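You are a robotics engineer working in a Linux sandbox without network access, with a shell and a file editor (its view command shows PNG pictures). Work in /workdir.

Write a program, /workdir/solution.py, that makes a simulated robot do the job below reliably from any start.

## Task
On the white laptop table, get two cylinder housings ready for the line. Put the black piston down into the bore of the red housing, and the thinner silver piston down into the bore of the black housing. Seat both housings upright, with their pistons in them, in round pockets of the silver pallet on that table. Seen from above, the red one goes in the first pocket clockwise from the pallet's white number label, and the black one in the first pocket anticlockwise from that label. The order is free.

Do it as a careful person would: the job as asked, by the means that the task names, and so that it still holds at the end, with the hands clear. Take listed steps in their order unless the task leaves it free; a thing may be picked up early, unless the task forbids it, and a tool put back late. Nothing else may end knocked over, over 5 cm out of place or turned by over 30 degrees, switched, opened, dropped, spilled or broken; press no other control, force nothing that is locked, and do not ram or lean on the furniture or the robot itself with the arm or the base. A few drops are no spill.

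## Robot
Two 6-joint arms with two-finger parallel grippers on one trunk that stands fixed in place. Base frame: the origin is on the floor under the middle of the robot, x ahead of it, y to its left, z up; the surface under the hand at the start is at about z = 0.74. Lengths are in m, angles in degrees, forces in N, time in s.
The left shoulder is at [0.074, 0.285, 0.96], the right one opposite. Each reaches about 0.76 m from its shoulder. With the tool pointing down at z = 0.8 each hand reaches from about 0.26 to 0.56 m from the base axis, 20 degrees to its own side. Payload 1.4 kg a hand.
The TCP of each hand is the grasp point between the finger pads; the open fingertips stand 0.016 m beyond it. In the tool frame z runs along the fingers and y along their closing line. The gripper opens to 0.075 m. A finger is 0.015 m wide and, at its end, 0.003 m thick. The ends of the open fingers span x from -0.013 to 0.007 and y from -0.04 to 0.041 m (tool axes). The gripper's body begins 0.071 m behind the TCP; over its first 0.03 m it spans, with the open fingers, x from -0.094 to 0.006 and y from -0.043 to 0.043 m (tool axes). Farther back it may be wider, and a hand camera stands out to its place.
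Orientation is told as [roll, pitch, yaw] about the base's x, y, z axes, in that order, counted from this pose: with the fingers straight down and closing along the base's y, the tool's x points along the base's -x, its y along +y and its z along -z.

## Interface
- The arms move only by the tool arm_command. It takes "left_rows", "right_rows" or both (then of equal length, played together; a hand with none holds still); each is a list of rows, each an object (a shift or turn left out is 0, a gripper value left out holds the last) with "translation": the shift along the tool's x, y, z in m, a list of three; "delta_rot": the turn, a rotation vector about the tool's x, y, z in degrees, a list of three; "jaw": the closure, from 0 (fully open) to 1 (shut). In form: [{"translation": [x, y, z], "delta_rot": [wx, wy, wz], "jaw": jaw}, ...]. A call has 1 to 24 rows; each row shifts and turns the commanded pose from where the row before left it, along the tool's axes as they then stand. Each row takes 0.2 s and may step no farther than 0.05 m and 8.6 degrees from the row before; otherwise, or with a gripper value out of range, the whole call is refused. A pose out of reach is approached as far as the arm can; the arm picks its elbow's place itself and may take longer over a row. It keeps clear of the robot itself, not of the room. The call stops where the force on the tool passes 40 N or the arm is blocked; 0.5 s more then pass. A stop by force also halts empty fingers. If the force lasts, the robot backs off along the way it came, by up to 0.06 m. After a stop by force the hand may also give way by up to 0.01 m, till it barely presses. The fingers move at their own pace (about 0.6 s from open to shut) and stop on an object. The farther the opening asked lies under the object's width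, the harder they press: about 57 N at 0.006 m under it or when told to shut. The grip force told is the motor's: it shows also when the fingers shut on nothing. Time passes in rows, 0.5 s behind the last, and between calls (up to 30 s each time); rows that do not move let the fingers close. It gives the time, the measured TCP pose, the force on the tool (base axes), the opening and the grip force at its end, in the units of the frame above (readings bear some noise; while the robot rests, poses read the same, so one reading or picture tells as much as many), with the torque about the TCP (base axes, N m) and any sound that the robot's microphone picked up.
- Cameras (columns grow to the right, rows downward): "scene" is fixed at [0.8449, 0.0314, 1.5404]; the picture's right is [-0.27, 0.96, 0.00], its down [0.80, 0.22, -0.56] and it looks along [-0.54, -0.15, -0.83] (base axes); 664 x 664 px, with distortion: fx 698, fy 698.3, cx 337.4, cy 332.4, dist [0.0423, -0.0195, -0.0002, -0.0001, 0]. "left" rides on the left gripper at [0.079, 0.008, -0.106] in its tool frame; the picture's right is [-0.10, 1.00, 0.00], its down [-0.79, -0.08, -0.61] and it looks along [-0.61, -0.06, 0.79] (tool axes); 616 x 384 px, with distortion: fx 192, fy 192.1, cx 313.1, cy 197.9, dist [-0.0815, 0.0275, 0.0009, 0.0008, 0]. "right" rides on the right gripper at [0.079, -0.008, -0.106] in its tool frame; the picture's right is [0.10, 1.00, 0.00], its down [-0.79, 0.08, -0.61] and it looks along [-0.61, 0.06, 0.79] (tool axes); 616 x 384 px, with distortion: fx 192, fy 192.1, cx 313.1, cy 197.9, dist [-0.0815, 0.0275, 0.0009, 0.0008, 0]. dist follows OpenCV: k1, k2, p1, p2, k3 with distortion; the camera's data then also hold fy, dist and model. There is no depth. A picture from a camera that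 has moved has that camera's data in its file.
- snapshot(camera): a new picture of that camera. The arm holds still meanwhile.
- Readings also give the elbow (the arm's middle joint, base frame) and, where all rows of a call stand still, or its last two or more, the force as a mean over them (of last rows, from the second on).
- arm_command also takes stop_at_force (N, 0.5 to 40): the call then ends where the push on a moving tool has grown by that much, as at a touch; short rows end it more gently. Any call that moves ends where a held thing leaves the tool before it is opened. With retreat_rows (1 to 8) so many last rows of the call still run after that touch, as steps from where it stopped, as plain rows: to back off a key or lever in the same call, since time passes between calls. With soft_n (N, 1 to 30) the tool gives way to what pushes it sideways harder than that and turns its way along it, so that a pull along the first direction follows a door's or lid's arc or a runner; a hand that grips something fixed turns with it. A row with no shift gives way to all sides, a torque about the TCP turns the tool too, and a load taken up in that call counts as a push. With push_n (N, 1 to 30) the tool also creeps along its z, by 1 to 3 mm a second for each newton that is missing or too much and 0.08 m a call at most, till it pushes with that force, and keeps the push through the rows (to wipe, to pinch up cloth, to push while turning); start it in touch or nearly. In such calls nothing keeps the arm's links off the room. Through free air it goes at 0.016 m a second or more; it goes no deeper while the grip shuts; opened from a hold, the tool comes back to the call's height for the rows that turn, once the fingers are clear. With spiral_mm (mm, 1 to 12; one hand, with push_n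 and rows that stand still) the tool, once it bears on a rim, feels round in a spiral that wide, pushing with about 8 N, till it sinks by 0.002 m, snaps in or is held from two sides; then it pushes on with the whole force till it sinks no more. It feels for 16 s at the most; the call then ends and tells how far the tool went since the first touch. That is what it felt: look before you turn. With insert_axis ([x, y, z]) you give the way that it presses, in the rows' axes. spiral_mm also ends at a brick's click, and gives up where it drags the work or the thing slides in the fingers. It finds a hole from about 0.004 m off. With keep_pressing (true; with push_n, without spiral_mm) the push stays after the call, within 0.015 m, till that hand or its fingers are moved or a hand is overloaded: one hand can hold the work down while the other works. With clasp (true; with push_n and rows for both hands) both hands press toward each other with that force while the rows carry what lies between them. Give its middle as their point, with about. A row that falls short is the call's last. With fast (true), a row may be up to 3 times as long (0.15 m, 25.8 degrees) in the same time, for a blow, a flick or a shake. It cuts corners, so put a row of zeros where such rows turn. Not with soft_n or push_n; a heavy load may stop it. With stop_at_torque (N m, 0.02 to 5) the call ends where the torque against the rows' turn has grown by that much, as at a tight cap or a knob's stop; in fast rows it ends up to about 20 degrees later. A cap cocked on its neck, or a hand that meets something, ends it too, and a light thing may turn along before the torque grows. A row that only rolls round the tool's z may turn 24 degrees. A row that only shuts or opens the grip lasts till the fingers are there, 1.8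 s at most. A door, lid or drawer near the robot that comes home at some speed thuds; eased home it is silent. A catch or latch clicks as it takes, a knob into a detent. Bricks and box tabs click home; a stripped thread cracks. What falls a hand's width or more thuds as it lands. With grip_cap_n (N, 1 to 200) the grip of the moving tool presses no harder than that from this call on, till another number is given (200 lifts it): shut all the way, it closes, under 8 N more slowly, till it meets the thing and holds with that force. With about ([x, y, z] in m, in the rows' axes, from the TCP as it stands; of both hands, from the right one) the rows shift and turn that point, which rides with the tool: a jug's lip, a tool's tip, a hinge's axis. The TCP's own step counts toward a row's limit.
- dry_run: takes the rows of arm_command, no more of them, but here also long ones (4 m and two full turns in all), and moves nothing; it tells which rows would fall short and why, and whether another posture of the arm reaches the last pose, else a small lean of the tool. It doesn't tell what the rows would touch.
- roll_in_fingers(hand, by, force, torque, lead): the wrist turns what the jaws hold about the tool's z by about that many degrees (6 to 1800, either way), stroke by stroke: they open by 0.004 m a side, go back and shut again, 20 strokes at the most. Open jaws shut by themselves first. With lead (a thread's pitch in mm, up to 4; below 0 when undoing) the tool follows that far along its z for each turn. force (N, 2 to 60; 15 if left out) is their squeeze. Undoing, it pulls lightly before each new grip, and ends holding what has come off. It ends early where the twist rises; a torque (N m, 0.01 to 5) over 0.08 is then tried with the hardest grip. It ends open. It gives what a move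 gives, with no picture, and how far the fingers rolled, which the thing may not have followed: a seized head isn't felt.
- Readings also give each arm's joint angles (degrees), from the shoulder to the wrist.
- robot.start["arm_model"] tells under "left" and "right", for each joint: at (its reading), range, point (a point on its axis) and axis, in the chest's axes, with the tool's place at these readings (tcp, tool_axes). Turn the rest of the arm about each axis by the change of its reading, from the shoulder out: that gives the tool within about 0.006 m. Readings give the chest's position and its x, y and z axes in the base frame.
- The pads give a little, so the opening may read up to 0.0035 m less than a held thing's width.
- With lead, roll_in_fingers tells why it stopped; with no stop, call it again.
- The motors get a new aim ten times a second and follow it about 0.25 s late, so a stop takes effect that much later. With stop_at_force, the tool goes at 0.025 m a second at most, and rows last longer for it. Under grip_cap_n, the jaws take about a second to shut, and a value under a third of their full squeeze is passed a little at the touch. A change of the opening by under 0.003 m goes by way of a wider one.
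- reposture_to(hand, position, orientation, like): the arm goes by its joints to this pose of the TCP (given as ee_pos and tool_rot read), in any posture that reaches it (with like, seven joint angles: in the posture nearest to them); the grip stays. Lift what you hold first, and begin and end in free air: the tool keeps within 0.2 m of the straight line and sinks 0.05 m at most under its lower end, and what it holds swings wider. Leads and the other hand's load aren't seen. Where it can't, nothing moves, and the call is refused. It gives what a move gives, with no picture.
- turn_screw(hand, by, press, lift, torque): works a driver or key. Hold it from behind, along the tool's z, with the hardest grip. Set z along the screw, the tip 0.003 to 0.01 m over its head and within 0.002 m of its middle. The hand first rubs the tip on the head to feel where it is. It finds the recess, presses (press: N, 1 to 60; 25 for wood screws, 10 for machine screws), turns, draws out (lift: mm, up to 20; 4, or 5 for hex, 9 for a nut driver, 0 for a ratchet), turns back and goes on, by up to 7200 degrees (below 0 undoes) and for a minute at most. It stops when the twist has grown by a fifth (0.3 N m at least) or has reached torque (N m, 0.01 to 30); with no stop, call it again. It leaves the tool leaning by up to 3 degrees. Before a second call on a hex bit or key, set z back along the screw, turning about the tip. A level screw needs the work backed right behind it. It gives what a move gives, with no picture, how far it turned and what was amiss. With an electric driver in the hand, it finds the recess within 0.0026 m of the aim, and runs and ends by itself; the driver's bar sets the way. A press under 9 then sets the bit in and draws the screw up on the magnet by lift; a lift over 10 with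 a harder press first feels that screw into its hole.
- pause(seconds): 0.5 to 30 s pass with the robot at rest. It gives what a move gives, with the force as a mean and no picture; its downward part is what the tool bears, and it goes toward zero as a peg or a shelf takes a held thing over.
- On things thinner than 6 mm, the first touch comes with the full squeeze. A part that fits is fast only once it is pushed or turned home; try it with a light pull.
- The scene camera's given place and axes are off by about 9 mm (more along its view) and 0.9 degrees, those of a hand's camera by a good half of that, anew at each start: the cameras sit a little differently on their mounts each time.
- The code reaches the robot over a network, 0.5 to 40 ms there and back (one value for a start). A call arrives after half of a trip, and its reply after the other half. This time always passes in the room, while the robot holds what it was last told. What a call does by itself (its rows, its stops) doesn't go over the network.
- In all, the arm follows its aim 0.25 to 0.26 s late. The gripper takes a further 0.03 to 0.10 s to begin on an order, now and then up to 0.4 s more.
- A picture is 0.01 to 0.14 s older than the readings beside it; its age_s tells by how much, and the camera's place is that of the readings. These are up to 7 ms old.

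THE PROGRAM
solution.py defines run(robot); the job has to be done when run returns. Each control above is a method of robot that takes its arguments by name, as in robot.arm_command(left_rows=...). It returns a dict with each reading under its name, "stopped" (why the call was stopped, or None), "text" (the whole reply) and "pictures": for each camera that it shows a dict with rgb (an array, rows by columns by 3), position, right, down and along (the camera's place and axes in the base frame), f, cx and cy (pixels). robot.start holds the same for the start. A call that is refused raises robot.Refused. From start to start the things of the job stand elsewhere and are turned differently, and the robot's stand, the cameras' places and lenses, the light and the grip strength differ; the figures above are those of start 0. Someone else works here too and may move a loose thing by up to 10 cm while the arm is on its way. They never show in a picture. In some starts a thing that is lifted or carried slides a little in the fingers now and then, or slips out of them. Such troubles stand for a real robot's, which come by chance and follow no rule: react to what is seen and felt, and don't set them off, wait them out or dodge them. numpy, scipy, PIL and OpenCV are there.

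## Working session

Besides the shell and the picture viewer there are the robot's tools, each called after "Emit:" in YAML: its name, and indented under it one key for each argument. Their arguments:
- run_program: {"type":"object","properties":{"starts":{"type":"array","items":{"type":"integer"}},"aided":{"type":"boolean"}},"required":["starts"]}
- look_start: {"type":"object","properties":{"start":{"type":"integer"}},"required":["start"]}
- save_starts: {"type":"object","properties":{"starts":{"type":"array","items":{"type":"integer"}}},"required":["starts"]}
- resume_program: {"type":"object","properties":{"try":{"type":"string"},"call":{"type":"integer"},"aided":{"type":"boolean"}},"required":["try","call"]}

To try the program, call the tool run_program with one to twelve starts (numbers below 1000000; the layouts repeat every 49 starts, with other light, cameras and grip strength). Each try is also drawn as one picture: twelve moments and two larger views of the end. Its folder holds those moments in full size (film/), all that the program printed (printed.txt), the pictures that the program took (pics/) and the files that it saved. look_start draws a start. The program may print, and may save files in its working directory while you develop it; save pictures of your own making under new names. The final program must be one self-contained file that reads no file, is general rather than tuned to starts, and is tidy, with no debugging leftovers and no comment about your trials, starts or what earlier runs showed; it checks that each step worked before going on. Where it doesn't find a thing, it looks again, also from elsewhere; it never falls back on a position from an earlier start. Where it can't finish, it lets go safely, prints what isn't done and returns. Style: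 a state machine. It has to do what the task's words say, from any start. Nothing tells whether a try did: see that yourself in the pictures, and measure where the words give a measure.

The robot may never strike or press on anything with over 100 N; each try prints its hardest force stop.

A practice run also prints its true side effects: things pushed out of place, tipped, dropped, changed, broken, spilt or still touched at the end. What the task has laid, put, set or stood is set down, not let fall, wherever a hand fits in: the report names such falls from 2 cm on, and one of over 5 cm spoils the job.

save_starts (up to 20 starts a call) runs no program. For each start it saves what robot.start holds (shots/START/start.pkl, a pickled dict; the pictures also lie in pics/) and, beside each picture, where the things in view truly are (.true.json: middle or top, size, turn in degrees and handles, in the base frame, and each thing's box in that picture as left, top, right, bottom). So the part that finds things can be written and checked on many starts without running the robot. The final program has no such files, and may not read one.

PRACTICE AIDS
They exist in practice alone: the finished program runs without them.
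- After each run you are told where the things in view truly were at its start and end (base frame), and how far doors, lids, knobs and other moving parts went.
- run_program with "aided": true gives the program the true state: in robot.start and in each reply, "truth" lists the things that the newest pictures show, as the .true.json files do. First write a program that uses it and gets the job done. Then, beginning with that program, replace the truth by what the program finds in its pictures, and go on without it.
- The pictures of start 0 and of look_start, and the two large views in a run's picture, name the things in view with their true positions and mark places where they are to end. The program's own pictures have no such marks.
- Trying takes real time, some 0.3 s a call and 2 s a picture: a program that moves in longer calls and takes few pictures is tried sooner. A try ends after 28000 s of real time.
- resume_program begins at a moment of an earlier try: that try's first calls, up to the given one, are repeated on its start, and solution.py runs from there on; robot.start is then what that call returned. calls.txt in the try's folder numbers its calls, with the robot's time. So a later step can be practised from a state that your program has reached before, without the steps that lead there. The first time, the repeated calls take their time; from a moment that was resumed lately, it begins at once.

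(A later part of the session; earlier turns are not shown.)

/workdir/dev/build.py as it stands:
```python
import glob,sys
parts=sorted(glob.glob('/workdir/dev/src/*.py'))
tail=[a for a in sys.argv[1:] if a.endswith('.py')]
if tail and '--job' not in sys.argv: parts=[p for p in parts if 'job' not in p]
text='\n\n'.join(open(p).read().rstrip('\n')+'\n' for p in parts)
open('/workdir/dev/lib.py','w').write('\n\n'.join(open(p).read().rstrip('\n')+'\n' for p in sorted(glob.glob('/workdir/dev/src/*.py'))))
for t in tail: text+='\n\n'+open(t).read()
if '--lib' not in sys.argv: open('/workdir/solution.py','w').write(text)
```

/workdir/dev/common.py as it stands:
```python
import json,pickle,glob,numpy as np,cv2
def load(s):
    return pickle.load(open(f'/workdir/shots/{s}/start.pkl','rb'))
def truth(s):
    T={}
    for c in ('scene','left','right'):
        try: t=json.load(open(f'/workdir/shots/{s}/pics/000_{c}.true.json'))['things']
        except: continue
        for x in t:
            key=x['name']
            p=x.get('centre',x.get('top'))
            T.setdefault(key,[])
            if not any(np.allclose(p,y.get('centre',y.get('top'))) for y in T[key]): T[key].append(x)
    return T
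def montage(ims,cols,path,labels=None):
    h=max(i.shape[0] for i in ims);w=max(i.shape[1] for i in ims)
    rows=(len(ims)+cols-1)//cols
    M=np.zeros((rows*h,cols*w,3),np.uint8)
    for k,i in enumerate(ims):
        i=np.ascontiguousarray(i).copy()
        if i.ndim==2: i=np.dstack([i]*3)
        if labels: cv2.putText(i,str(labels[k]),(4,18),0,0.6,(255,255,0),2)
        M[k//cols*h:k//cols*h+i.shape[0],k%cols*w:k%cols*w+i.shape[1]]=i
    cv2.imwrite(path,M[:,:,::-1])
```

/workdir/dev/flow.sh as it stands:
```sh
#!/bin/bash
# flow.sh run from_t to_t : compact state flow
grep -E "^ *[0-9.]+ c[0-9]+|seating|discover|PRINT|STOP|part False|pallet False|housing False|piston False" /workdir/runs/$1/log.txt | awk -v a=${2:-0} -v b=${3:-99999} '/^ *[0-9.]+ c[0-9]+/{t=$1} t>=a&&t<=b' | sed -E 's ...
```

```bash
cd /workdir/dev; python build.py dbg.py --job; cat src/60_plan.py
```

```text
# ---------------------------------------------------------------- planning
# A hold is the pose of a held part in the tool frame. The pads keep the part's axis in their plane, so a
# hold has one angle, its lean: how far the fingers lean from the vertical when the part is upright.

OPENING = {"housing": 56 * MM, "piston": 24 * MM}
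RELEASE = {"housing": 56 * MM, "piston": 12 * MM}                   # wider, fingers in a bore would grip it from inside
FINGERTIP_Z = 16 * MM
FAR, NEAR, AT_PART = range(3)                                       # the stops on the way to a grasp
STAND_OFFS = np.array([60, 28, 0]) * MM

# Spheres (x, y, z, radius in mm) that fill a finger, with y counted outward from its pad, and the hand.
FINGER_SPHERES = np.array(
    [(x, size, z, size) for xs, z, size in (((-1, 5), 14.5, 1.7), ((-7, -1, 4.5), 8, 2.3), ((-16, -6, 4), 0, 2.8),
                                            ((-25, -11, 3), -11, 4), ((-35, -16, 2), -24, 5.5), ((-49, -24, 0), -39, 8),
                                            ((-84, -62, -32, -2), -57, 11)) for x in xs]) * MM
HAND_SPHERES = np.array(
    [(x, y, -77, 11) for x in (-83, -63, -43, -23, -3) for y in (-33, -11, 11, 33) if abs(y) > 20 or abs(x + 43) > 30]
    + [(x, y, z, 3) for x in (-91, 4) for y in (-40, 40) for z in (-73, -84)]
    + [(-44, 0, z, 31) for z in (-105, -130)] + [(-80, 0, -96, 17)] + [(x, 0, -124, 7) for x in range(0, 75, 15)]) * MM
CAMERA_SPHERE = np.array([0, 0, -18, 19]) * MM

# A part goes into its hole tilted: it lands short of the hole and slides toward its low edge till that edge
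# finds the far wall. Each step gives its foot's place ahead of and above the pocket's floor or the bore's mouth,
# and the share of the tilt. From the landing on they aim beyond what the part can reach, so the soft arm presses.
SLIDES = {"housing": np.array([(-7, 14, 1), (-7, 1, 1), (0, -1, 1), (7, -2, 1), (3, -5, 0)]) * [MM, MM, 1],
          "piston": np.array([(-6, 10, 1), (-6, -3, 1), (1, -6, 1), (4, -10, 1), (0.5, -10, 0.35)]) * [MM, MM, 1]}
SLIDE_TILTS = {"housing": {8: 0, -8: 8}, "piston": {20: 0, 12: 0.3, 28: 0.3, -14: 7}}         # degrees: cost
SKEWS = {"housing": np.radians([0, 8]), "piston": np.radians([0, 8, 16, 25, 35, 45])}
CLEAR_OF_DISC = np.radians([-80, 125])                              # at other leans the pads meet a piston's disc first
DETOUR_COST = 6.0
# The ranges of a bent grasp: the tool's azimuth, lean and roll; where the pads meet the part, across and from their
# tips; the slant of the first draw back; and the shift and the turn of the second.
BENT_GRASP = np.r_[np.radians([(-200, 200), (0, 75), (-200, 200)]), np.array([(-7, 3), (3, 6)]) * MM,
                   np.radians([(-80, 80)]), np.array([(-70, 70), (-70, 70), (0, 70)]) * MM, np.radians([(-25, 25)] * 3)]
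HARD_GRASP, RISKY_GRASP, HOPELESS_GRASP = 6.0, 12.0, 60.0           # costs
# The open fingers straddle the top of the laptop's lid. The far pad draws it forward and the near fingertip pushes
# it back: for each way, the point of the tool and the point of the lid that touch.
LID_TOUCHES = {-1: np.array([(0, 37.5, -14), (0, 245, 7)]) * MM, 1: np.array([(0, -37.5, 16), (0, 228, -5)]) * MM}
LID_PLAY = 4 * DEG                                                  # how far short of the lid the fingers come and go


def skew_cost(part, skew):
    return (skew / (12 * DEG if part.kind == "piston" else 9 * DEG)) ** 2


def lean_of(axes_in_tool):
    return np.arctan2(-axes_in_tool[..., 0], -axes_in_tool[..., 2])


def hold_with(origin, lean):
    return frame(origin, tool_axes(0, lean, 0).T)


def squared_up(part, hold):
    """The hold as the closed pads make it: centred between them, with the part's axis in their plane."""
    turned = hold_with(np.zeros(3), lean_of(hold[:3, 2]))
    return shifted(turned, carry(hold, part.grip_point) * [1, 0, 1] - carry(turned, part.grip_point))


def finger_height(hold):
    """How far the fingertips stay above the foot of a held part."""
    return carry(inverse(hold), Fingers.corners)[:, 2].min()


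def load_spheres(part, hold):
    """Spheres that fill a held part, in the tool frame."""
    size = 4 * MM
    around = (part.radius - size) * heading(np.arange(8) * 45 * DEG)
    levels = (size,) if part.kind == "piston" else (size, part.height - size)
    points = np.vstack([around + z * Z for z in levels])
    return np.c_[carry(hold, points), np.full(len(points), size)]


@dataclass
class Grasp:
    cost: float
    stops: np.ndarray           # poses of the tool on the way in, counted from the part's grip point

    @property
    def axes(self):
        return self.stops[..., AT_PART, :3, :3]

    def tool(self, part, pose, stop=AT_PART):
        return shifted(self.stops[..., stop, :, :], carry(pose, part.grip_point))


@dataclass
class Slide:
    cost: float
    spin: float                 # bearing of the hand
    plane: float                # bearing of the plane in which the arm bends
    tilt: float

    def tool(self, hold, target, step):
        ahead, up, share = step
        origin = target + np.asarray(np.sign(self.tilt) * ahead)[..., None] * heading(self.plane) + up * Z
        axes = turns(Z, self.plane) @ turns(Y, share * self.tilt) @ turns(Z, self.spin - self.plane)
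        return frame(origin, axes) @ inverse(hold)

    def progress(self, foot, target):
        """How far a part's foot is ahead of and above the target."""
        return np.sign(self.tilt) * (foot - target) @ heading(self.plane), (foot - target)[2]


@dataclass
class SetDown:
    cost: float
    pose: np.ndarray            # of the part as it touches the table


@dataclass
class Stroke:
    axes: np.ndarray            # of the tool in the cell's frame, while the lid is upright
    on_tool: np.ndarray
    on_lid: np.ndarray

    def tool(self, cell, angle, clear=0.0):
        """The tool's pose for an angle of the lid, with which it turns a little; `clear` draws it back."""
        axes = turns(X, 0.3 * (angle - 90 * DEG)) @ self.axes
        touch = carry(Laptop(angle).lid, self.on_lid)
        return cell @ frame(touch - np.einsum("...ij,...j", axes, self.on_tool + clear * Z), axes)

    def angle(self, cell, tool):
        """The angle of the lid if the finger bears on it."""
        touch = carry(inverse(cell) @ tool, self.on_tool) - Laptop.hinge
        return bearing(touch[1:]) - bearing(self.on_lid[1:])


class Planner:
    """Chooses poses and ways for one arm that keep clear of all that the world holds."""

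    def __init__(self, arm, world):
        self.arm, self.world = arm, world

    def strain(self, postures, opening, margins, without=(), load=np.zeros((0, 4)), near_lid=False):
        """Cost of postures for coming near things and joint limits; infinite where they touch or are out of reach.

        `margins` are the gaps wished for at the fingers with their load, and at the rest of the arm.
        """
        costs = joint_strain(postures - self.arm.offsets[:6])
        for stop in self.arm.stopped_at:
            costs += 4 * np.nan_to_num(np.exp(-0.5 * (length(postures - stop) / (8 * DEG)) ** 2))
        valid = np.isfinite(costs)
        links = link_frames(self.arm.base, postures[valid])
        fingers = [(FINGER_SPHERES + [0, opening / 2, 0, 0]) * [1, side, 1, 1] for side in (-1, 1)]
        camera = np.r_[carry(self.arm.mount, CAMERA_SPHERE[:3]), CAMERA_SPHERE[3]]
        forearm = [(x, 0, FOREARM[2], 0.048) for x in np.linspace(0, FOREARM[0], 5)]
        wrist = [(0, 0, 0, 0.046)] + [(WRIST_LINK, 0, z, 0.036) for z in (0, 0.03, 0.058)]
        groups = [(links[-1], np.vstack([*fingers, load]), margins[0]),
                  (links[-1], np.vstack([HAND_SPHERES, camera]), margins[1]),
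                  (links[2], np.array(forearm), margins[1]), (links[3], np.array(wrist), margins[1])]
        zones = [self.world.station_zone()] + [self.world.lid_zone()] * (not near_lid)
        solids = [TABLE, *self.world.obstacles(without), *zones]
        lack = np.zeros((len(solids), valid.sum()))
        for (origins, axes), spheres, wished in groups:
            middle = spheres[:, :3].mean(0)
            size = (length(spheres[:, :3] - middle) + spheres[:, 3]).max()
            for solid, worst in zip(solids, lack):
                near = solid.distance(origins + axes @ middle) < size + wished
                gaps = solid.distance(origins[near, None] + spheres[:, :3] @ axes[near].swapaxes(1, 2)) - spheres[:, 3]
                worst[near] = np.maximum(worst[near], 1 - gaps.min(1) / wished)
        costs[valid] += np.sum(3 * lack ** 2 + 30 * (lack - 0.7).clip(0) + 1000 * (lack - 1).clip(0), 0)
        return costs

    def close_strain(self, tools, opening, most=25, **options):
        """The strain of tool poses for work close to things, with a preference for a straight wrist."""
        postures = solve_joints(self.arm.base, tools)
        costs = self.strain(postures, opening, (8 * MM, 20 * MM), **options)
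        costs += np.nan_to_num(0.5 * postures[..., WRIST_YAW] ** 2 + 0.15 * postures[..., ROLL] ** 2)
        return np.where(costs < most, costs, np.inf)

    def way(self, goal, margin, load):
        """Postures from here to a goal, or None. Where the direct way is narrow, the arm is lifted at the shoulder."""
        start, best = self.arm.joints, None
        strain = functools.partial(self.strain, opening=self.arm.width, margins=(margin, margin + 10 * MM), load=load)
        least = max(60, 1.2 * strain(start[None])[0])
        for lift in np.outer([0, 20, 40, 60], np.eye(6)[SHOULDER]) * DEG:
            corners = [start, start - lift, goal - lift, goal] if lift.any() else [start, goal]
            postures, worst = self.way_through(corners, strain)
            if worst < least:
                best, least = postures, worst - 3
            if least < 8:
                break
        return best

    def way_through(self, corners, strain):
        """The straight way in joint angles through postures, raised or drawn in where need be; and its worst strain."""
        arm = self.arm
        stretches = [arm.rows_to(start, end, 0.55) for start, end in zip(corners, corners[1:])]
        line = np.vstack([corners[0], *stretches, corners[-1]])
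        rises = np.array([0, 10, 20, 32, 46, 62, 80, 100, 125, 155, 190, 230]) * MM
        pulls = np.array([0, 20, 45, 80, 125]) * MM
        shifts = rises[:, None, None] * Z - pulls[:, None] * heading(line[:, SWING])[:, None, None]
        tools = shifted(tool_pose(arm.base, line)[:, None, None], shifts)
        postures = solve_joints(arm.base, tools)
        postures[:, 0, 0] = line
        costs = strain(postures)
        costs[[0, -1], 0, 0] = 0
        nodes, edges = np.arange(costs.size).reshape(costs.shape), []
        for step in itertools.product((0, 1), (-1, 0, 1), (-1, 0, 1)):
            here, there = (tuple(slice(max(sign * d, 0), n + min(sign * d, 0)) for d, n in zip(step, costs.shape))
                           for sign in (-1, 1))
            distance = length(tools[there][..., :3, 3] - tools[here][..., :3, 3]) + 0.01
            weight = distance * (1 + costs[here] + costs[there])
            edges.append(np.stack([weight, nodes[here], nodes[there]]).reshape(3, -1))
        weights, starts, ends = np.hstack(edges)[:, np.isfinite(np.hstack(edges)[0])]
        graph = sparse.csr_matrix((weights, (starts.astype(int), ends.astype(int))), (costs.size,) * 2)
        before, route = dijkstra(graph, indices=0, return_predecessors=True)[1], [nodes[-1, 0, 0]]
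        while route[-1] > 0:
            route.append(before[route[-1]])
        if route[-1] < 0:
            return None, np.inf
        return list(postures.reshape(-1, 6)[route[-2::-1]]), costs.flat[route].max()

    def viewpoint(self, target, distance, lean, roll, side, margin, load):
        """A posture from which the hand's camera sees a place from about this distance, or None.

        `side` is how far the hand is wished to point aside from the line from the shoulder to the place.
        """
        arm = self.arm
        rolls = [0] if len(load) else span(60 * DEG, 30 * DEG)
        aside, leans, rolled, farther = grid(span(90 * DEG, 15 * DEG), np.arange(-20, 51, 5) * DEG, rolls,
                                             [1, 1.2, 1.5, 1.9]).T
        axes = tool_axes(bearing(target - arm.base) + aside, leans, roll + rolled)
        sights = (axes @ unit(np.array([-0.33, 0, 1]))) * distance * farther[:, None]
        postures = solve_joints(arm.base, frame(target - sights - axes @ arm.mount[:3, 3], axes))
        costs = self.strain(postures, arm.width, (margin, margin), load=load)
        costs += (aside - side) ** 2 + 3 * (leans - lean) ** 2 + 3 * rolled ** 2 + 2 * (farther - 1)
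        costs += 12 * screened(self.world.obstacles(), target - sights, target)
        return postures[costs.argmin()] if costs.min() < 16 else None

    def slide(self, part, hold):
        """The best way to slide a part that is held so into its place, or None."""
        target = self.entry(part)
        aside, tilts = grid(span(100 * DEG, 10 * DEG), list(SLIDE_TILTS[part.kind])).T
        spins = bearing(target - self.arm.base) + aside
        upright = solve_joints(self.arm.base, frame(target, turns(Z, spins)) @ inverse(hold), stretch=True)
        planes = np.nan_to_num(upright[:, SWING])
        slides, steps = Slide(0, spins, planes, tilts * DEG), SLIDES[part.kind]
        sunk = steps[-1] * [0, part.kind == "piston", 1]
        without = [part, self.world.housing_for.get(part)]
        costs = np.max([self.close_strain(slides.tool(hold, target, step), OPENING[part.kind], without=without)
                        for step in (steps[0] + [0, 0.02, 0], steps[0], steps[0] + [0.015, -0.009, 0], sunk)], 0)
        lean = lean_of(hold[:3, 2]) - tilts * DEG
        costs += [SLIDE_TILTS[part.kind][tilt] for tilt in tilts] + 2 * (lean - 15 * DEG) ** 2 + 0.5 * aside ** 2
        costs += (min(lean_of(hold[:3, 2]) / DEG + 8, 0) / 6) ** 2      # the camera would look along the part's axis
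        best = costs.argmin()
        return Slide(costs[best], spins[best], planes[best], tilts[best] * DEG) if np.isfinite(costs[best]) else None

    def entry(self, part):
        """The place from which the steps of a part's slide are counted."""
        seat = self.world.seat(part)[:3, 3]
        return seat if part.kind == "housing" else seat + (RED_HOUSING.height - BORE_FLOOR) * Z

    def free_spots(self, part):
        """A few places on the table, well within reach, where a part can be set down and taken again."""
        spots = carry(self.world.cell, grid(np.arange(0.06, 0.35, 0.02), np.arange(-0.06, 0.39, 0.02), [0.005]))
        gaps = np.min([solid.distance(spots) for solid in self.world.obstacles([part])], 0) - part.radius
        costs = 30 * (0.05 - gaps).clip(0) + 6 * np.abs(length((spots - self.arm.base)[:, :2]) - 0.41)
        chosen = []
        for spot in spots[np.argsort(costs)][np.sort(costs) < 1.5]:
            if all(length(spot - other) > 0.07 for other in chosen):
                chosen.append(spot)
        return chosen[:4]

    def set_down(self, part, hold):
        """The best way to put a held part on the table: so that it comes to stand upright, or else on its side."""
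        lying = part.lying_tilt
        options = [(tilt * DEG, (tilt / 20) ** 2) for tilt in range(-30, 31, 10)]
        options += [(-lying, DETOUR_COST), (lying, DETOUR_COST)]
        poses, costs = [], []
        for rank, spot in enumerate(self.free_spots(part)):
            for (tilt, cost), aside in itertools.product(options, span(150 * DEG, 30 * DEG)):
                axes = turn((bearing(spot - self.arm.base) + aside) * Z) @ turn(tilt * Y)
                poses.append(frame(part.resting(spot, axes[:, 2], TABLE_Z)[:3, 3], axes))
                costs.append(cost + 0.1 * rank + (abs(tilt) == lying) * abs(np.cos(aside)))
        if not poses:
            return None
        tools = np.array(poses) @ inverse(hold)
        costs += np.max([self.close_strain(shifted(tools, up * Z), OPENING[part.kind], without=[part])
                         for up in (0, 0.04)], 0)
        return SetDown(costs.min(), poses[costs.argmin()]) if np.isfinite(costs.min()) else None

    def stroke(self, start, goal):
        """The best way to swing the laptop's lid from one angle to another, or None."""
        way = np.sign(goal - start)
        along, leans, sides = grid(np.arange(-330, -20, 20) * MM, np.arange(15, 46, 3) * DEG, [-1, 1]).T
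        on_tool, on_lid = LID_TOUCHES[way]
        strokes = Stroke(tool_axes(-90 * DEG, leans, sides * 90 * DEG), on_tool + np.outer(sides - 1, on_tool * Y),
                         on_lid + np.outer(along, X))
        tools = [strokes.tool(self.world.cell, angle, clear)
                 for angle in np.linspace(start - way * LID_PLAY, goal, 5) for clear in (0, STAND_OFFS[FAR])]
        costs = self.close_strain(np.array(tools), FULL_OPEN, without=[Screen], near_lid=True).max(0) + 10 * leans ** 2
        best = costs.argmin()
        if np.isfinite(costs[best]):
            return Stroke(strokes.axes[best], strokes.on_tool[best], strokes.on_lid[best])
        return None

    def blindness(self, tools, place, opening):
        """For each pose of the tool, the share of a small thing at a place that the hand's camera would not see."""
        in_tool = (ball(place, 8 * MM) - tools[:, None, :3, 3]) @ tools[:, :3, :3]
        behind_things = screened(self.world.obstacles(), (tools @ self.arm.mount)[:, :3, 3], place)
        return np.maximum(behind_things, 1 - self.arm.would_show(in_tool, opening).mean(-1))

    def brushing(self, part, motions):
        """For each motion of a part from where it rests, the cost of how much nearer that brings it to other things."""
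        foot = carry(self.world.parts[part], 0.5 * part.cylinders[0][2] * Z)
        moved = motions[..., :3, :3] @ foot + motions[..., :3, 3]
        near = [solid for solid in self.world.obstacles([part]) if solid.distance(foot) < 0.15]
        nearer = [min(solid.distance(foot), part.radius + 4 * MM) - solid.distance(moved) for solid in [TABLE, *near]]
        return 3 * (np.max(nearer, 0).clip(0) / (4 * MM)) ** 2

    def grasp_costs(self, part, grasps, most=25):
        """What each of an array of grasps costs at the part, on the way in and out, for a poor view and if skew."""
        pose, opening = self.world.parts[part], OPENING[part.kind]
        strain = functools.partial(self.close_strain, most=most, without=[part], near_lid=True)
        costs = strain(grasps.tool(part, pose), opening)
        if part.kind == "piston":
            costs[np.digitize(lean_of(pose[:3, 2] @ grasps.axes), CLEAR_OF_DISC) != 1] = np.inf
        left = np.isfinite(costs)
        if left.any():
            far, near, at_part = (grasps.tool(part, pose, stop)[left] for stop in (FAR, NEAR, AT_PART))
            way_in = np.array([between(at_part, near, 0.5), *(between(near, far, third / 3) for third in range(3))])
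            costs[left] = (np.maximum(costs[left], strain(at_part, part.grip_width))
                           + 0.7 * strain(way_in, opening).max(0) + 0.3 * strain(far, opening, near_lid=False)
                           + self.brushing(part, np.r_[way_in, far[None]] @ np.linalg.inv(at_part)).max(0)
                           + 1.5 * self.blindness(near, part.middle(pose), opening)
                           + 12 * self.blindness(far, part.middle(pose), opening))
        for failed in self.world.failed_grips[part]:
            costs += 1.5 * np.exp(4 * (np.sum(grasps.axes * failed, (1, 2)) - 3))
        return costs + skew_cost(part, np.arcsin(grasps.axes[:, :, 1] @ pose[:3, 2]))

    def grasps(self, part, skew):
        """For each lean at which a part can be taken, the best straight grasp whose closing line is so skew to it."""
        pose, found = self.world.parts[part], {}
        aside, leans, skews = grid(span(175 * DEG, 7 * DEG), span(145 * DEG, 5 * DEG), sorted({-skew, skew})).T
        spins = bearing(pose[:3, 3] - self.arm.base) + aside
        axes = upright_to(pose[:3, 2]) @ turns(Z, spins) @ turns(X, skews) @ tool_axes(0, leans, 0)
        downward = axes[:, 2, 2] < -0.45
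        axes, leans = axes[downward, None], leans[downward]
        for (bite, shallow), slant in itertools.product(((6 * MM, 0), (3 * MM, 1.5)), (0, 3)):
            away = unit(Z - slant * axes[..., 2] - axes[..., 1] * axes[..., 2:, 1])
            stops = frame(STAND_OFFS[:, None] * away - axes[..., 2] * (FINGERTIP_Z - bite), axes)
            costs = self.grasp_costs(part, Grasp(0, stops)) + shallow + 0.07 * slant
            for index in np.flatnonzero(np.isfinite(costs)):
                if leans[index] not in found or costs[index] < found[leans[index]].cost:
                    found[leans[index]] = Grasp(costs[index], stops[index])
        return sorted(found.values(), key=lambda grasp: grasp.cost)

    def bent_grasps(self, part, choices):
        """The grasps and bent ways in that rows of choices, within BENT_GRASP, stand for; each with its cost."""
        azimuth, lean, roll, off_middle, bite, slant = choices[:, :6].T
        axes = tool_axes(azimuth, lean, roll)
        at_part = frame(-off_middle[:, None] * axes[..., 0] - (FINGERTIP_Z - bite)[:, None] * axes[..., 2], axes)
        near = shifted(at_part, -STAND_OFFS[NEAR] * (axes @ turns(Y, slant))[..., 2])
        grasps = Grasp(0, np.stack([twisted(near, choices[:, 6:]), near, at_part], 1))
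        costs = self.grasp_costs(part, grasps, np.inf)
        costs += 0.5 * (6 * MM - bite) / MM + (off_middle / (4 * MM)) ** 2 + np.sum(choices[:, 9:] ** 2, 1) / 0.3
        return replace(grasps, cost=costs)

    def bent_grasp(self, part, seed):
        """A grasp for a narrow place, found by scattering tries ever more closely round the best ones so far."""
        random, (low, high) = np.random.default_rng(seed), BENT_GRASP.T
        choices = random.uniform(low, high, (40000, len(low)))
        for spread in np.geomspace(0.15, 0.01, 30):
            grasps = self.bent_grasps(part, choices)
            order = np.argsort(grasps.cost)[:25]
            steps = random.normal(0, spread, (500, len(low))) * (high - low) * (random.random((500, len(low))) < 0.35)
            choices = np.r_[choices[order], (random.choice(choices[order], 500) + steps).clip(low, high)]
        return Grasp(grasps.cost[order[0]], grasps.stops[order[0]])

    def onward(self, part, hold, detour):
        """The better of sliding a held part into its place and setting it down for a new grip, or None."""
        slide = self.slide(part, hold)
        if slide and slide.cost < detour:
            return slide
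        down = self.set_down(part, hold)
        steps = [slide, down and replace(down, cost=down.cost + detour)]
        return min(filter(None, steps), key=lambda step: step.cost, default=None)

    def with_onward(self, part, grasp, detour):
        """The grasp with the cost of the best putting down that it allows added to its own."""
        pose = self.world.parts[part]
        step = self.onward(part, squared_up(part, inverse(grasp.tool(part, pose)) @ pose), detour)
        return replace(grasp, cost=grasp.cost + (step.cost if step else np.inf))

    def grasp(self, part, detour, bent_too):
        """The grasp that is best together with the putting down that it allows; of infinite cost if none will do."""
        best, by_cost = Grasp(np.inf, None), operator.attrgetter("cost")
        for skew in SKEWS[part.kind]:
            for grasp in self.grasps(part, skew) if skew_cost(part, skew) + 1 < best.cost else []:
                if grasp.cost < best.cost:
                    best = min(best, self.with_onward(part, grasp, detour), key=by_cost)
        if bent_too and best.cost > HARD_GRASP + detour:
            grasp = min((self.bent_grasp(part, seed) for seed in range(3)), key=by_cost)
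            if grasp.cost < HOPELESS_GRASP:
                best = min(best, self.with_onward(part, grasp, detour), key=by_cost)
        return best

    def still_suits(self, grasp, part, planned):
        """Whether a grasp that was planned for one pose of a part will do for the pose that it has now."""
        pose = self.world.parts[part]
        if length(pose[:3, 3] - planned[:3, 3]) > 20 * MM or angle_between(pose[:3, 2], planned[:3, 2]) > 6 * DEG:
            return False
        return self.grasp_costs(part, replace(grasp, stops=grasp.stops[None]), np.inf)[0] < grasp.cost + 3
```

Emit:
run_program:
  starts: [303]
  aided: true

```text
start 303: the program ran to its end; ended at 237 s after 184 calls; force stops 0; side effects: none; picture: runs/040_start303/film.png
truly, at the start (base frame, m): large piston middle [0.61, -0.204, 0.752], turned 57.0 degrees; housing red top [0.588, -0.293, 0.743], turned 112.0 degrees; small piston middle [0.51, -0.245, 0.752], turned -127.0 degrees; housing black top [0.357, -0.058, 0.743], turned -12.0 degrees; large-bore housing middle [0.588, -0.293, 0.752], turned 102.0 degrees; fourth pocket of pallet 04 top [0.293, 0.047, 0.777], turned 138.0 degrees; small-bore housing middle [0.357, -0.058, 0.752], turned 82.0 degrees; second pocket of pallet 04 top [0.219, -0.035, 0.777], turned 138.0 degrees; network plug tab middle [0.344, -0.25, 0.765], turned to -0.0 degrees (shut 0.0, open 18.0); carrier pallet middle [0.281, -0.018, 0.76], turned 138.0 degrees; network plug middle [0.344, -0.25, 0.754], turned -137.0 degrees; laptop middle [0.228, -0.413, 0.752], turned -137.0 degrees; large-bore housing middle [0.516, -0.375, 0.752], turned 135.0 degrees; laptop lid middle [0.358, -0.553, 0.869], turned to 125.1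 degrees (shut 0.0, open 135.0); network lead middle [0.514, -0.081, 0.745]; charging lead middle [0.369, -0.654, 0.745]
truly, at the end (base frame, m): large piston middle [0.293, 0.045, 0.792], turned 109.0 degrees; housing red top [0.293, 0.046, 0.78], turned 177.0 degrees; small piston middle [0.51, -0.245, 0.752], turned -127.0 degrees; housing black top [0.398, -0.065, 0.743], turned 65.0 degrees; large-bore housing middle [0.293, 0.046, 0.789], turned 167.0 degrees; fourth pocket of pallet 04 top [0.293, 0.047, 0.777], turned 138.0 degrees; small-bore housing middle [0.398, -0.065, 0.752], turned 159.0 degrees; second pocket of pallet 04 top [0.219, -0.035, 0.777], turned 138.0 degrees; laptop lid middle [0.358, -0.553, 0.869], turned to 125.1 degrees (shut 0.0, open 135.0); laptop middle [0.228, -0.413, 0.752], turned -137.0 degrees; network plug tab middle [0.344, -0.25, 0.765], turned to -0.0 degrees (shut 0.0, open 18.0); network plug middle [0.344, -0.25, 0.754], turned -137.0 degrees; large-bore housing middle [0.516, -0.375, 0.752], turned 135.0 degrees
truly, parts that move: network plug tab turns from 0 (shut) to 18 (open) degrees: -0 at the start, -0 to -0 on the way, -0 at the end; laptop lid turns from 0 (shut) to 135 (open) degrees: 125.1 at the start, 125.1 to 125.1 on the way, 125.1 at the end; air pressure knob turns from 0 (shut) to 240 (open) degrees: 180 at the start, 180 to 180 on the way, 180 at the end
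carry: no clear way
carry: no clear way
carry: no clear way
carry: no clear way
carry: no clear way
carry: no clear way
carry: no clear way
carry: no clear way
carry: no clear way
Not done: the black housing is not in its place.
Not done: the silver piston is not in its place.
```

```bash
cd /workdir/dev; ./flow.sh 040_start303 | cut -c1-220 | head -70; cat pl.py; cat viz.py; cat dbg.py
```

```text
0 survey None r|disc True [574.7 -304.7 740. ] 0|disc True [344. -69.3 740. ] 0|disc True [504.6 -383.4 740. ] 0|disc True [595.3 -216.8 740. ] 0|disc True [496.4 -257.1 740. ] 0|8 choose None r|8 calibrate rh r|27 choos
from d4 import *
class Fake:
    Refused=Exception
    def __init__(s,k): s.start=load(k)
def world_of(s):
    cam,cell,pal=C[s];T=truth(s);W=World();W.cell=shifted(room(T),.74*Z) if 'laptop lid' in T else cell
    if 'carrier pallet' in T: t=T['carrier pallet'][0];W.pallet=frame([*t['centre'][:2],.781],turn(t['yaw']*DEG*Z))
    else: W.pallet=levelled(pal,.781)
    v=View(load(s)['pictures']['scene'],cam)
    for p,t in true_parts(T).items():
        ax=Z
        if t['tilt']>8:
            f=search_part(v,p,np.array(t['centre']),.03,TABLE_Z,lambda p:True);ax=f.pose[:3,2]
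        W.parts[p]=p.resting(t['centre'],ax,TABLE_Z)
    return W
def plan_all(s):
    W=world_of(s);R=Fake(s);arms=[Arm(R,'right'),Arm(R,'left')];o=f'{s:2d}';t0=time.time()
    base=arms[s==38].base;order=sorted((RED_HOUSING,BLACK_HOUSING),key=lambda p:-length((W.seat(p)[:3,3]-base)[:2]))+[BLACK_PISTON,SILVER_PISTON]
    for p in order:
        for A in (arms[::-1] if s==38 else arms):
            P=Planner(A,W);g=P.grasp(p)
            if g: break
        o+=f" |{p.colour[0]}{p.kind[0]}{'L' if A.side=='left' else ''} "
        if not g: o+='NONE'
        else:
            pose=W.parts[p];T=g.tool(p,pose);H=squared_up(p,inverse(T)@pose);sl=P.slide(p,H);q=solve_joints(A.base,T)/DEG
            sk=np.arcsin(T[:3,1]@pose[:3,2])/DEG
            o+=f"c{g.cost:.1f} l{lean_of(H[:3,2])/DEG:.0f}"+(f" y{q[4]:.0f},{q[5]:.0f}" if abs(q[4])+abs(q[5])>30 else '')+(f" sk{sk:.0f}" if abs(sk)>3 else '')+(' b' if g.bite<.004 else '')
            if sl and sl.cost<DETOUR_COST+1: o+=(f" t{sl.tilt/DEG:.0f}" if round(sl.tilt/DEG) not in(8,20) else '')+(f" s{(sl.spin-sl.plane)/DEG:.0f}" if abs(sl.spin-sl.plane)>.1 else '')
            else: d=P.set_down(p,H);o+=f" DOWN t{tilt_of(d.pose)/DEG:.0f}"
        W.parts[p]=W.seat(p)
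    print(o,f'{time.time()-t0:.0f}s',flush=True)
if __name__=='__main__':
    for s in (range(int(sys.argv[1]),49,2) if len(sys.argv)==2 else map(int,sys.argv[2:])): plan_all(s)
from lib import *
from common import montage,load,truth
import pickle
np.set_printoptions(precision=2,suppress=True,linewidth=200)
def show(view,items,size=300,pad=8,gain=None,box=None):
    U=[];W=[]
    for shape,pose in items:
        e=shape.outline(carry(inverse(pose),view.eye));P,uv,n=in_picture(view,e,pose)
        off,st=nearest_steps(view.light@shape.channel,uv,n,e[:,9],1.5)
        U.append(uv);W.append(np.where(view.shows(uv),st**2/(st**2+shape.faint**2)/(1+(off/.375)**2),-1))
    uv=np.vstack(U);w=np.concatenate(W)
    c=(uv.min(0)+uv.max(0))/2;h=(uv.max(0)-uv.min(0)).max()/2+pad
    if box: c,h=np.array(box[:2]),box[2]
    z=size/(2*h);lo=c-h
    im=cv2.warpAffine(view.rgb,np.float32([[z,0,-lo[0]*z],[0,z,-lo[1]*z]]),(size,size),flags=cv2.INTER_CUBIC).clip(0,255)
    im=(255*(im/255)**.6 if gain is None else np.clip(150+(im/(np.median(im.reshape(-1,3),0)+1)-1)*150*gain,0,255)).astype(np.uint8)
    for a,k in zip(uv,w): cv2.circle(im,tuple(((a-lo)*z*8).clip(-1e5,1e5).astype(int)),8,(0,255,0) if k>.3 else (255,0,0) if k>=0 else (0,0,255),-1,cv2.LINE_AA,3)
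    return im

def view_of(e):
    v=View.__new__(View);vars(v).update(e['view']);v.rgb=e['rgb'].astype(np.float32);v.light=(v.rgb/255)**GAMMA;v.smoothed=functools.cache(lambda c:cv2.GaussianBlur(v.rgb@np.float32(c),(0,0),.8));return v
def log(run): return pickle.load(open(f'/workdir/runs/{run}/log.pkl','rb'))
NAMED={str(p):p for p in PARTS}
def looks(run): return [e for e in log(run) if e['k']=='look']
def tr(e,name,k=0):
    t=[t for t in e['truth'] if t['name']==name]
    return t[k] if len(t)>k else None
def restore(e):
    A=Arm.__new__(Arm);A.side=e['kind']
    if 'read' in e: A.read=e['read'];A.width=e['width'];A.mount=e['mount'];A.offsets=e['offsets'].copy();A.doubt=e['doubt'].copy();A.shoulder=e['shoulder']
    W=World();W.cell=e['cell'];W.pallet=e['pallet'];W.laptop=Laptop(e.get('laptop',125*DEG));W.parts={NAMED[k]:v for k,v in e['parts'].items()};W.placed={NAMED[k] for k in e['placed']}
    return A,W,view_of(e)
def true_part(e,part):
    ts=e['truth'] or []
    name={'black housing':'small-bore housing','black piston':'large piston','silver piston':'small piston'}.get(str(part),'large-bore housing')
    c=[t for t in ts if t['name']==name]
    if name=='large-bore housing':
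        r=tr(e,'housing red')
        if r is None: return None if part==RED_HOUSING or len(c)!=1 else c[0]
        near=[t for t in c if length(np.subtract(t['centre'],r['top']))<.02]
        c=near if part==RED_HOUSING else [t for t in c if t not in near]
    return c[0] if c else None
# ---- debugging tail
import pickle, time
np.set_printoptions(precision=1, suppress=True, linewidth=200)
LOG, TEXT, CUR = [], open('log.txt', 'w'), dict(t=0, truth=None, job=None, state='')
def say(*a): print(*a, file=TEXT, flush=True)
import builtins
def print(*a, **k):
    builtins.print(*a, **k)
    if 'file' not in k: builtins.print('    PRINT', *a, file=TEXT, flush=True)
def truth_of(p):
    ts = CUR['truth'] or []
    get = lambda n: [t for t in ts if t['name'].startswith(n)]
    c = get({'black housing': 'small-bore housing', 'black piston': 'large piston', 'silver piston': 'small piston'}.get(str(p), 'large-bore housing'))
    k = get('fourth pocket' if p in (RED_HOUSING, BLACK_PISTON) else 'second pocket')
    if not c or not k: return ''
    t = min(c, key=lambda t: length(np.subtract(t['centre'], k[0]['top'])))
    return f"TRUE {(np.subtract(t['centre'], k[0]['top']) / MM).round()} t{t['tilt']}"
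def keep(view, kind, **more):
    J = CUR['job']
    LOG.append(dict(k='look', n=sum(e['k'] == 'look' for e in LOG), kind=kind, state=CUR['state'], part=str(J.part), rgb=view.rgb.astype(np.uint8), t=CUR['t'],
                    view={k: x for k, x in vars(view).items() if k not in ('rgb', 'light', 'smoothed')}, parts={str(p): x for p, x in J.world.parts.items()},
                    laptop=J.world.laptop.angle, pallet=J.world.pallet, cell=J.world.cell, hold=J.hold, truth=CUR['truth'], placed=[str(p) for p in J.world.placed], **more))
    say('    look', LOG[-1]['n'], kind)
class Spy:
    def __init__(s, robot): s.r = robot; s.start = robot.start; s.Refused = robot.Refused; s.calls = 0
    def __getattr__(s, name):
        def call(**k):
            r = getattr(s.r, name)(**k); s.calls += 1
            CUR['t'] = r.get('time_s', CUR['t']); CUR['truth'] = r.get('truth', CUR['truth']); CUR['reply'] = r
            if name == 'reposture_to' and CUR['state'] != 'survey': say('    anchored', r['stopped'])
            if name == 'arm_command':
                side = 'left' if 'left_rows' in k else 'right'
                LOG.append(dict(k='cmd', call=s.calls, state=CUR['state'], rows=len(k[side + '_rows']), t=CUR['t'], f=r[side + '_contact_force'], pos=r[side + '_ee_pos'], w=r[side + '_width']))
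                if r['stopped'] or 'out of reach' in r['text'] or 'sound' in r['text']: say('    STOP/SOUND', r['stopped'], [l for l in r['text'].split('\n') if 'reach' in l or 'sound' in l], r[side + '_contact_force'])
            return r
        return call
def wrap(cls, name, after=None, before=None):
    f = getattr(cls, name)
    def g(self, *a, **k):
        b = before and before(self, *a, **k)
        r = f(self, *a, **k)
        if after: after(r, b, self, *a, **k)
        return r
    g.__name__ = name; setattr(cls, name, g)
wrap(Arm, 'look', lambda v, b, A: keep(v, A.side, read=A.read, width=A.width, mount=A.mount, offsets=A.offsets, tool=A.tool, doubt=A.doubt.copy(), shoulder=A.shoulder))
wrap(Job, 'scene_view', lambda v, b, J: keep(v, 'scene'))
def state_before(J, name):
    if name == 'land': say(f'    finger height {finger_height(J.hold)/MM:.1f}')
    CUR['state'] = name; say(f"{CUR['t']:6.1f} c{J.robot.calls} {name} {J.part} {J.arm.side[0]} w{J.arm.width/MM:.1f} q{(J.arm.read/DEG).round()} cpu{time.process_time():.0f}")
    if name == 'approach':
        T = J.grasp.tool(J.part, J.world.parts[J.part]); ax = J.world.parts[J.part][:3, 2]
        say(f'    grasp cost {J.grasp.cost:.1f} lean {lean_of(ax@T[:3,:3])/DEG:.0f} skew {np.arcsin(ax@T[:3,1])/DEG:.0f} far {(J.grasp.stops[0]-J.grasp.stops[2])[:3,3]/MM} at {J.world.parts[J.part][:3,3]/MM} tilt {tilt_of(J.world.parts[J.part])/DEG:.0f}')
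    if name == 'grip': say('    grasp error (tool)', (J.arm.tool[:3, 3] - J.grasp.tool(J.part, J.world.parts[J.part])[:3, 3]) @ J.arm.tool[:3, :3] / MM)
    if name == 'land': say(f'    slide cost {J.step.cost:.1f} tilt {J.step.tilt/DEG:.0f} off', off(J), 'droop', J.arm.droop / DEG)
def off(J):
    u = heading(J.step.plane); return np.array([u, np.cross(Z, u), Z]) @ ((J.arm.tool @ J.hold)[:3, 3] - J.planner.entry(J.part)) / MM
for n in 'survey choose calibrate find_pallet search examine approach grip lift carry align land slide release inspect put_aside tip_lid sight_lid swing_lid recover give_up finish'.split():
    wrap(Job, n, before=functools.partial(state_before, name=n))
wrap(Job, 'press', lambda r, b, J, *a: say('    pressed to', off(J), CUR['reply'][J.arm.side + '_contact_force']))
def travelled(r, b, A, postures, pace, frozen=(), in_air=True):
    e = length((tool_pose(A.base, postures[-1]) - A.tool)[:3, 3]) / MM
    LOG.append(dict(k='travel', state=CUR['state'], in_air=in_air, short=e, res=postures[-1] - A.joints, q=A.read, droop=A.droop))
    if in_air and e > 8: say(f'    short by {e:.0f}', (postures[-1] - A.joints) / DEG)
wrap(Arm, 'travel', travelled)
wrap(Arm, 'nudge', None, lambda A, *a: say('    before nudge', off(CUR['job'])))
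wrap(Arm, 'find_mount', lambda r, b, A, v: say('    mount', r, A.mount[:3, 3] / MM))
wrap(Arm, 'correct', lambda r, b, A, v, fit, truth, known, noise: say(f'    correct sup {fit.support:.2f} ev {fit.evidence:.0f} dev', (twist_between(fit.pose, truth) * np.r_[[1e3] * 3, [57.3] * 3])[known], 'offs', A.offsets * np.r_[[57.3] * 6, 1e3, 1e3]))
wrap(Observer, 'pallet', lambda r, b, O, *a: say('    pallet', r, 'moved', (twist_between(b, O.world.pallet) * np.r_[[1e3] * 3, [57.3] * 3])[[0, 1, 5]]), lambda O, *a: O.world.pallet)
wrap(Observer, 'part', lambda r, b, O, v, p, *a, **k: say('    part', r, 'moved', (O.world.parts[p][:3, 3] - b[:3, 3]) / MM, f'tilt {tilt_of(O.world.parts[p])/DEG:.0f}'), lambda O, v, p, *a, **k: O.world.parts[p])
wrap(Observer, 'hold', lambda r, b, O, v, p, h: say('    hold', r[:3, 3] / MM, f'lean {lean_of(r[:3,2])/DEG:.1f} change', (r[:3, 3] - h[:3, 3]) / MM, f'{(lean_of(r[:3,2])-lean_of(h[:3,2]))/DEG:.1f}', 'KEPT' if r is h else '', f'est {((O.arm.tool@r@frame(.5*p.height*Z))[:3,3]-O.world.seat(O.world.housing_for.get(p,p))[:3,3])/MM} t{tilt_of(O.arm.tool@r)/DEG:.0f}' if CUR['state'] == 'align' else '', truth_of(p) if CUR['state'] == 'align' else ''))
wrap(Observer, 'seating', lambda r, b, O, v, p: say(f'    seating {r[0]:.2f}', truth_of(p)))
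wrap(Observer, 'housing', lambda r, b, O, v, p, *a: say('    housing', r, (O.world.parts[p][:3, 3] - O.world.seat(p)[:3, 3]) / MM, f'tilt {tilt_of(O.world.parts[p])/DEG:.1f}'))
wrap(Observer, 'piston_seated', lambda r, b, O, v, p: say('    piston', r, CUR['shift'], truth_of(p)))
def spy_fn(name, after):
    f = globals()[name]
    def g(*a, **k):
        r = f(*a, **k); after(r, *a, **k); return r
    globals()[name] = g
spy_fn('best_shift', lambda r, v, sh, g, s: isinstance(sh, RodEnd) and CUR.update(shift=((r[0][:3, 3] - g[:3, 3]) / MM, round(float(r[1]), 1))))
spy_fn('fit_part', lambda r, v, p, g, *a, **k: CUR['state'] not in ('survey', 'search') and say(f'      fit {p} x{len(g)}', r and f'merit {r.merit:.2f} sup {r.support:.2f} seen {r.seen:.2f} ev {r.evidence:.0f} z {r.pose[2,3]/MM:.1f} tilt {tilt_of(r.pose)/DEG:.1f}'))
spy_fn('search_part', lambda r, v, p, c, h, fl, *a: r and r.merit > .5 and say(f'      search {p} floor {fl:.3f} merit {r.merit:.2f} sup {r.support:.2f}', r.pose[:3, 3] / MM, round(tilt_of(r.pose) / DEG)))
wrap(Observer, 'laptop', lambda r, b, O, v: say('    laptop moved', (twist_between(b, O.world.cell) * np.r_[[1e3] * 3, [57.3] * 3])[[0, 1, 5]]), lambda O, v: O.world.cell)
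spy_fn('discover', lambda r, v, W, p, *a: say('    discover', p, r, r and W.parts[p][:3, 3] / MM, r and round(tilt_of(W.parts[p]) / DEG)))
spy_fn('search_pallet', lambda r, *a: say(f'    search_pallet {r.support:.2f}', r.pose[:3, 3] / MM, round(bearing(r.pose[:3, 0]) / DEG)))
def true_lid():
    return [(t['name'], t.get('now'), t.get('centre'), t.get('yaw')) for t in CUR['truth'] or [] if t['name'].startswith('laptop') and 'key' not in t['name']]
wrap(Observer, 'lid', lambda r, b, O, v: say('    lid', r, round(O.world.laptop.angle / DEG, 1), 'cell moved', (twist_between(b, O.world.cell) * np.r_[[1e3] * 3, [57.3] * 3])[[0, 1, 5]], true_lid()[:1]), lambda O, v: O.world.cell)
wrap(Stroke, 'angle', lambda r, b, S, c, t: say(f'    stroke angle {r/DEG:.1f}', CUR['reply'][CUR['job'].arm.side + '_contact_force'], 'off', (carry(inverse(c @ Laptop(r).lid) @ t, S.on_tool) - S.on_lid) / MM))
def run(robot):
    J = CUR['job'] = Job(Spy(robot))
    try: J.run()
    except Exception:
        import traceback; say(traceback.format_exc()); raise
    finally: pickle.dump(LOG, open('log.pkl', 'wb'))
```

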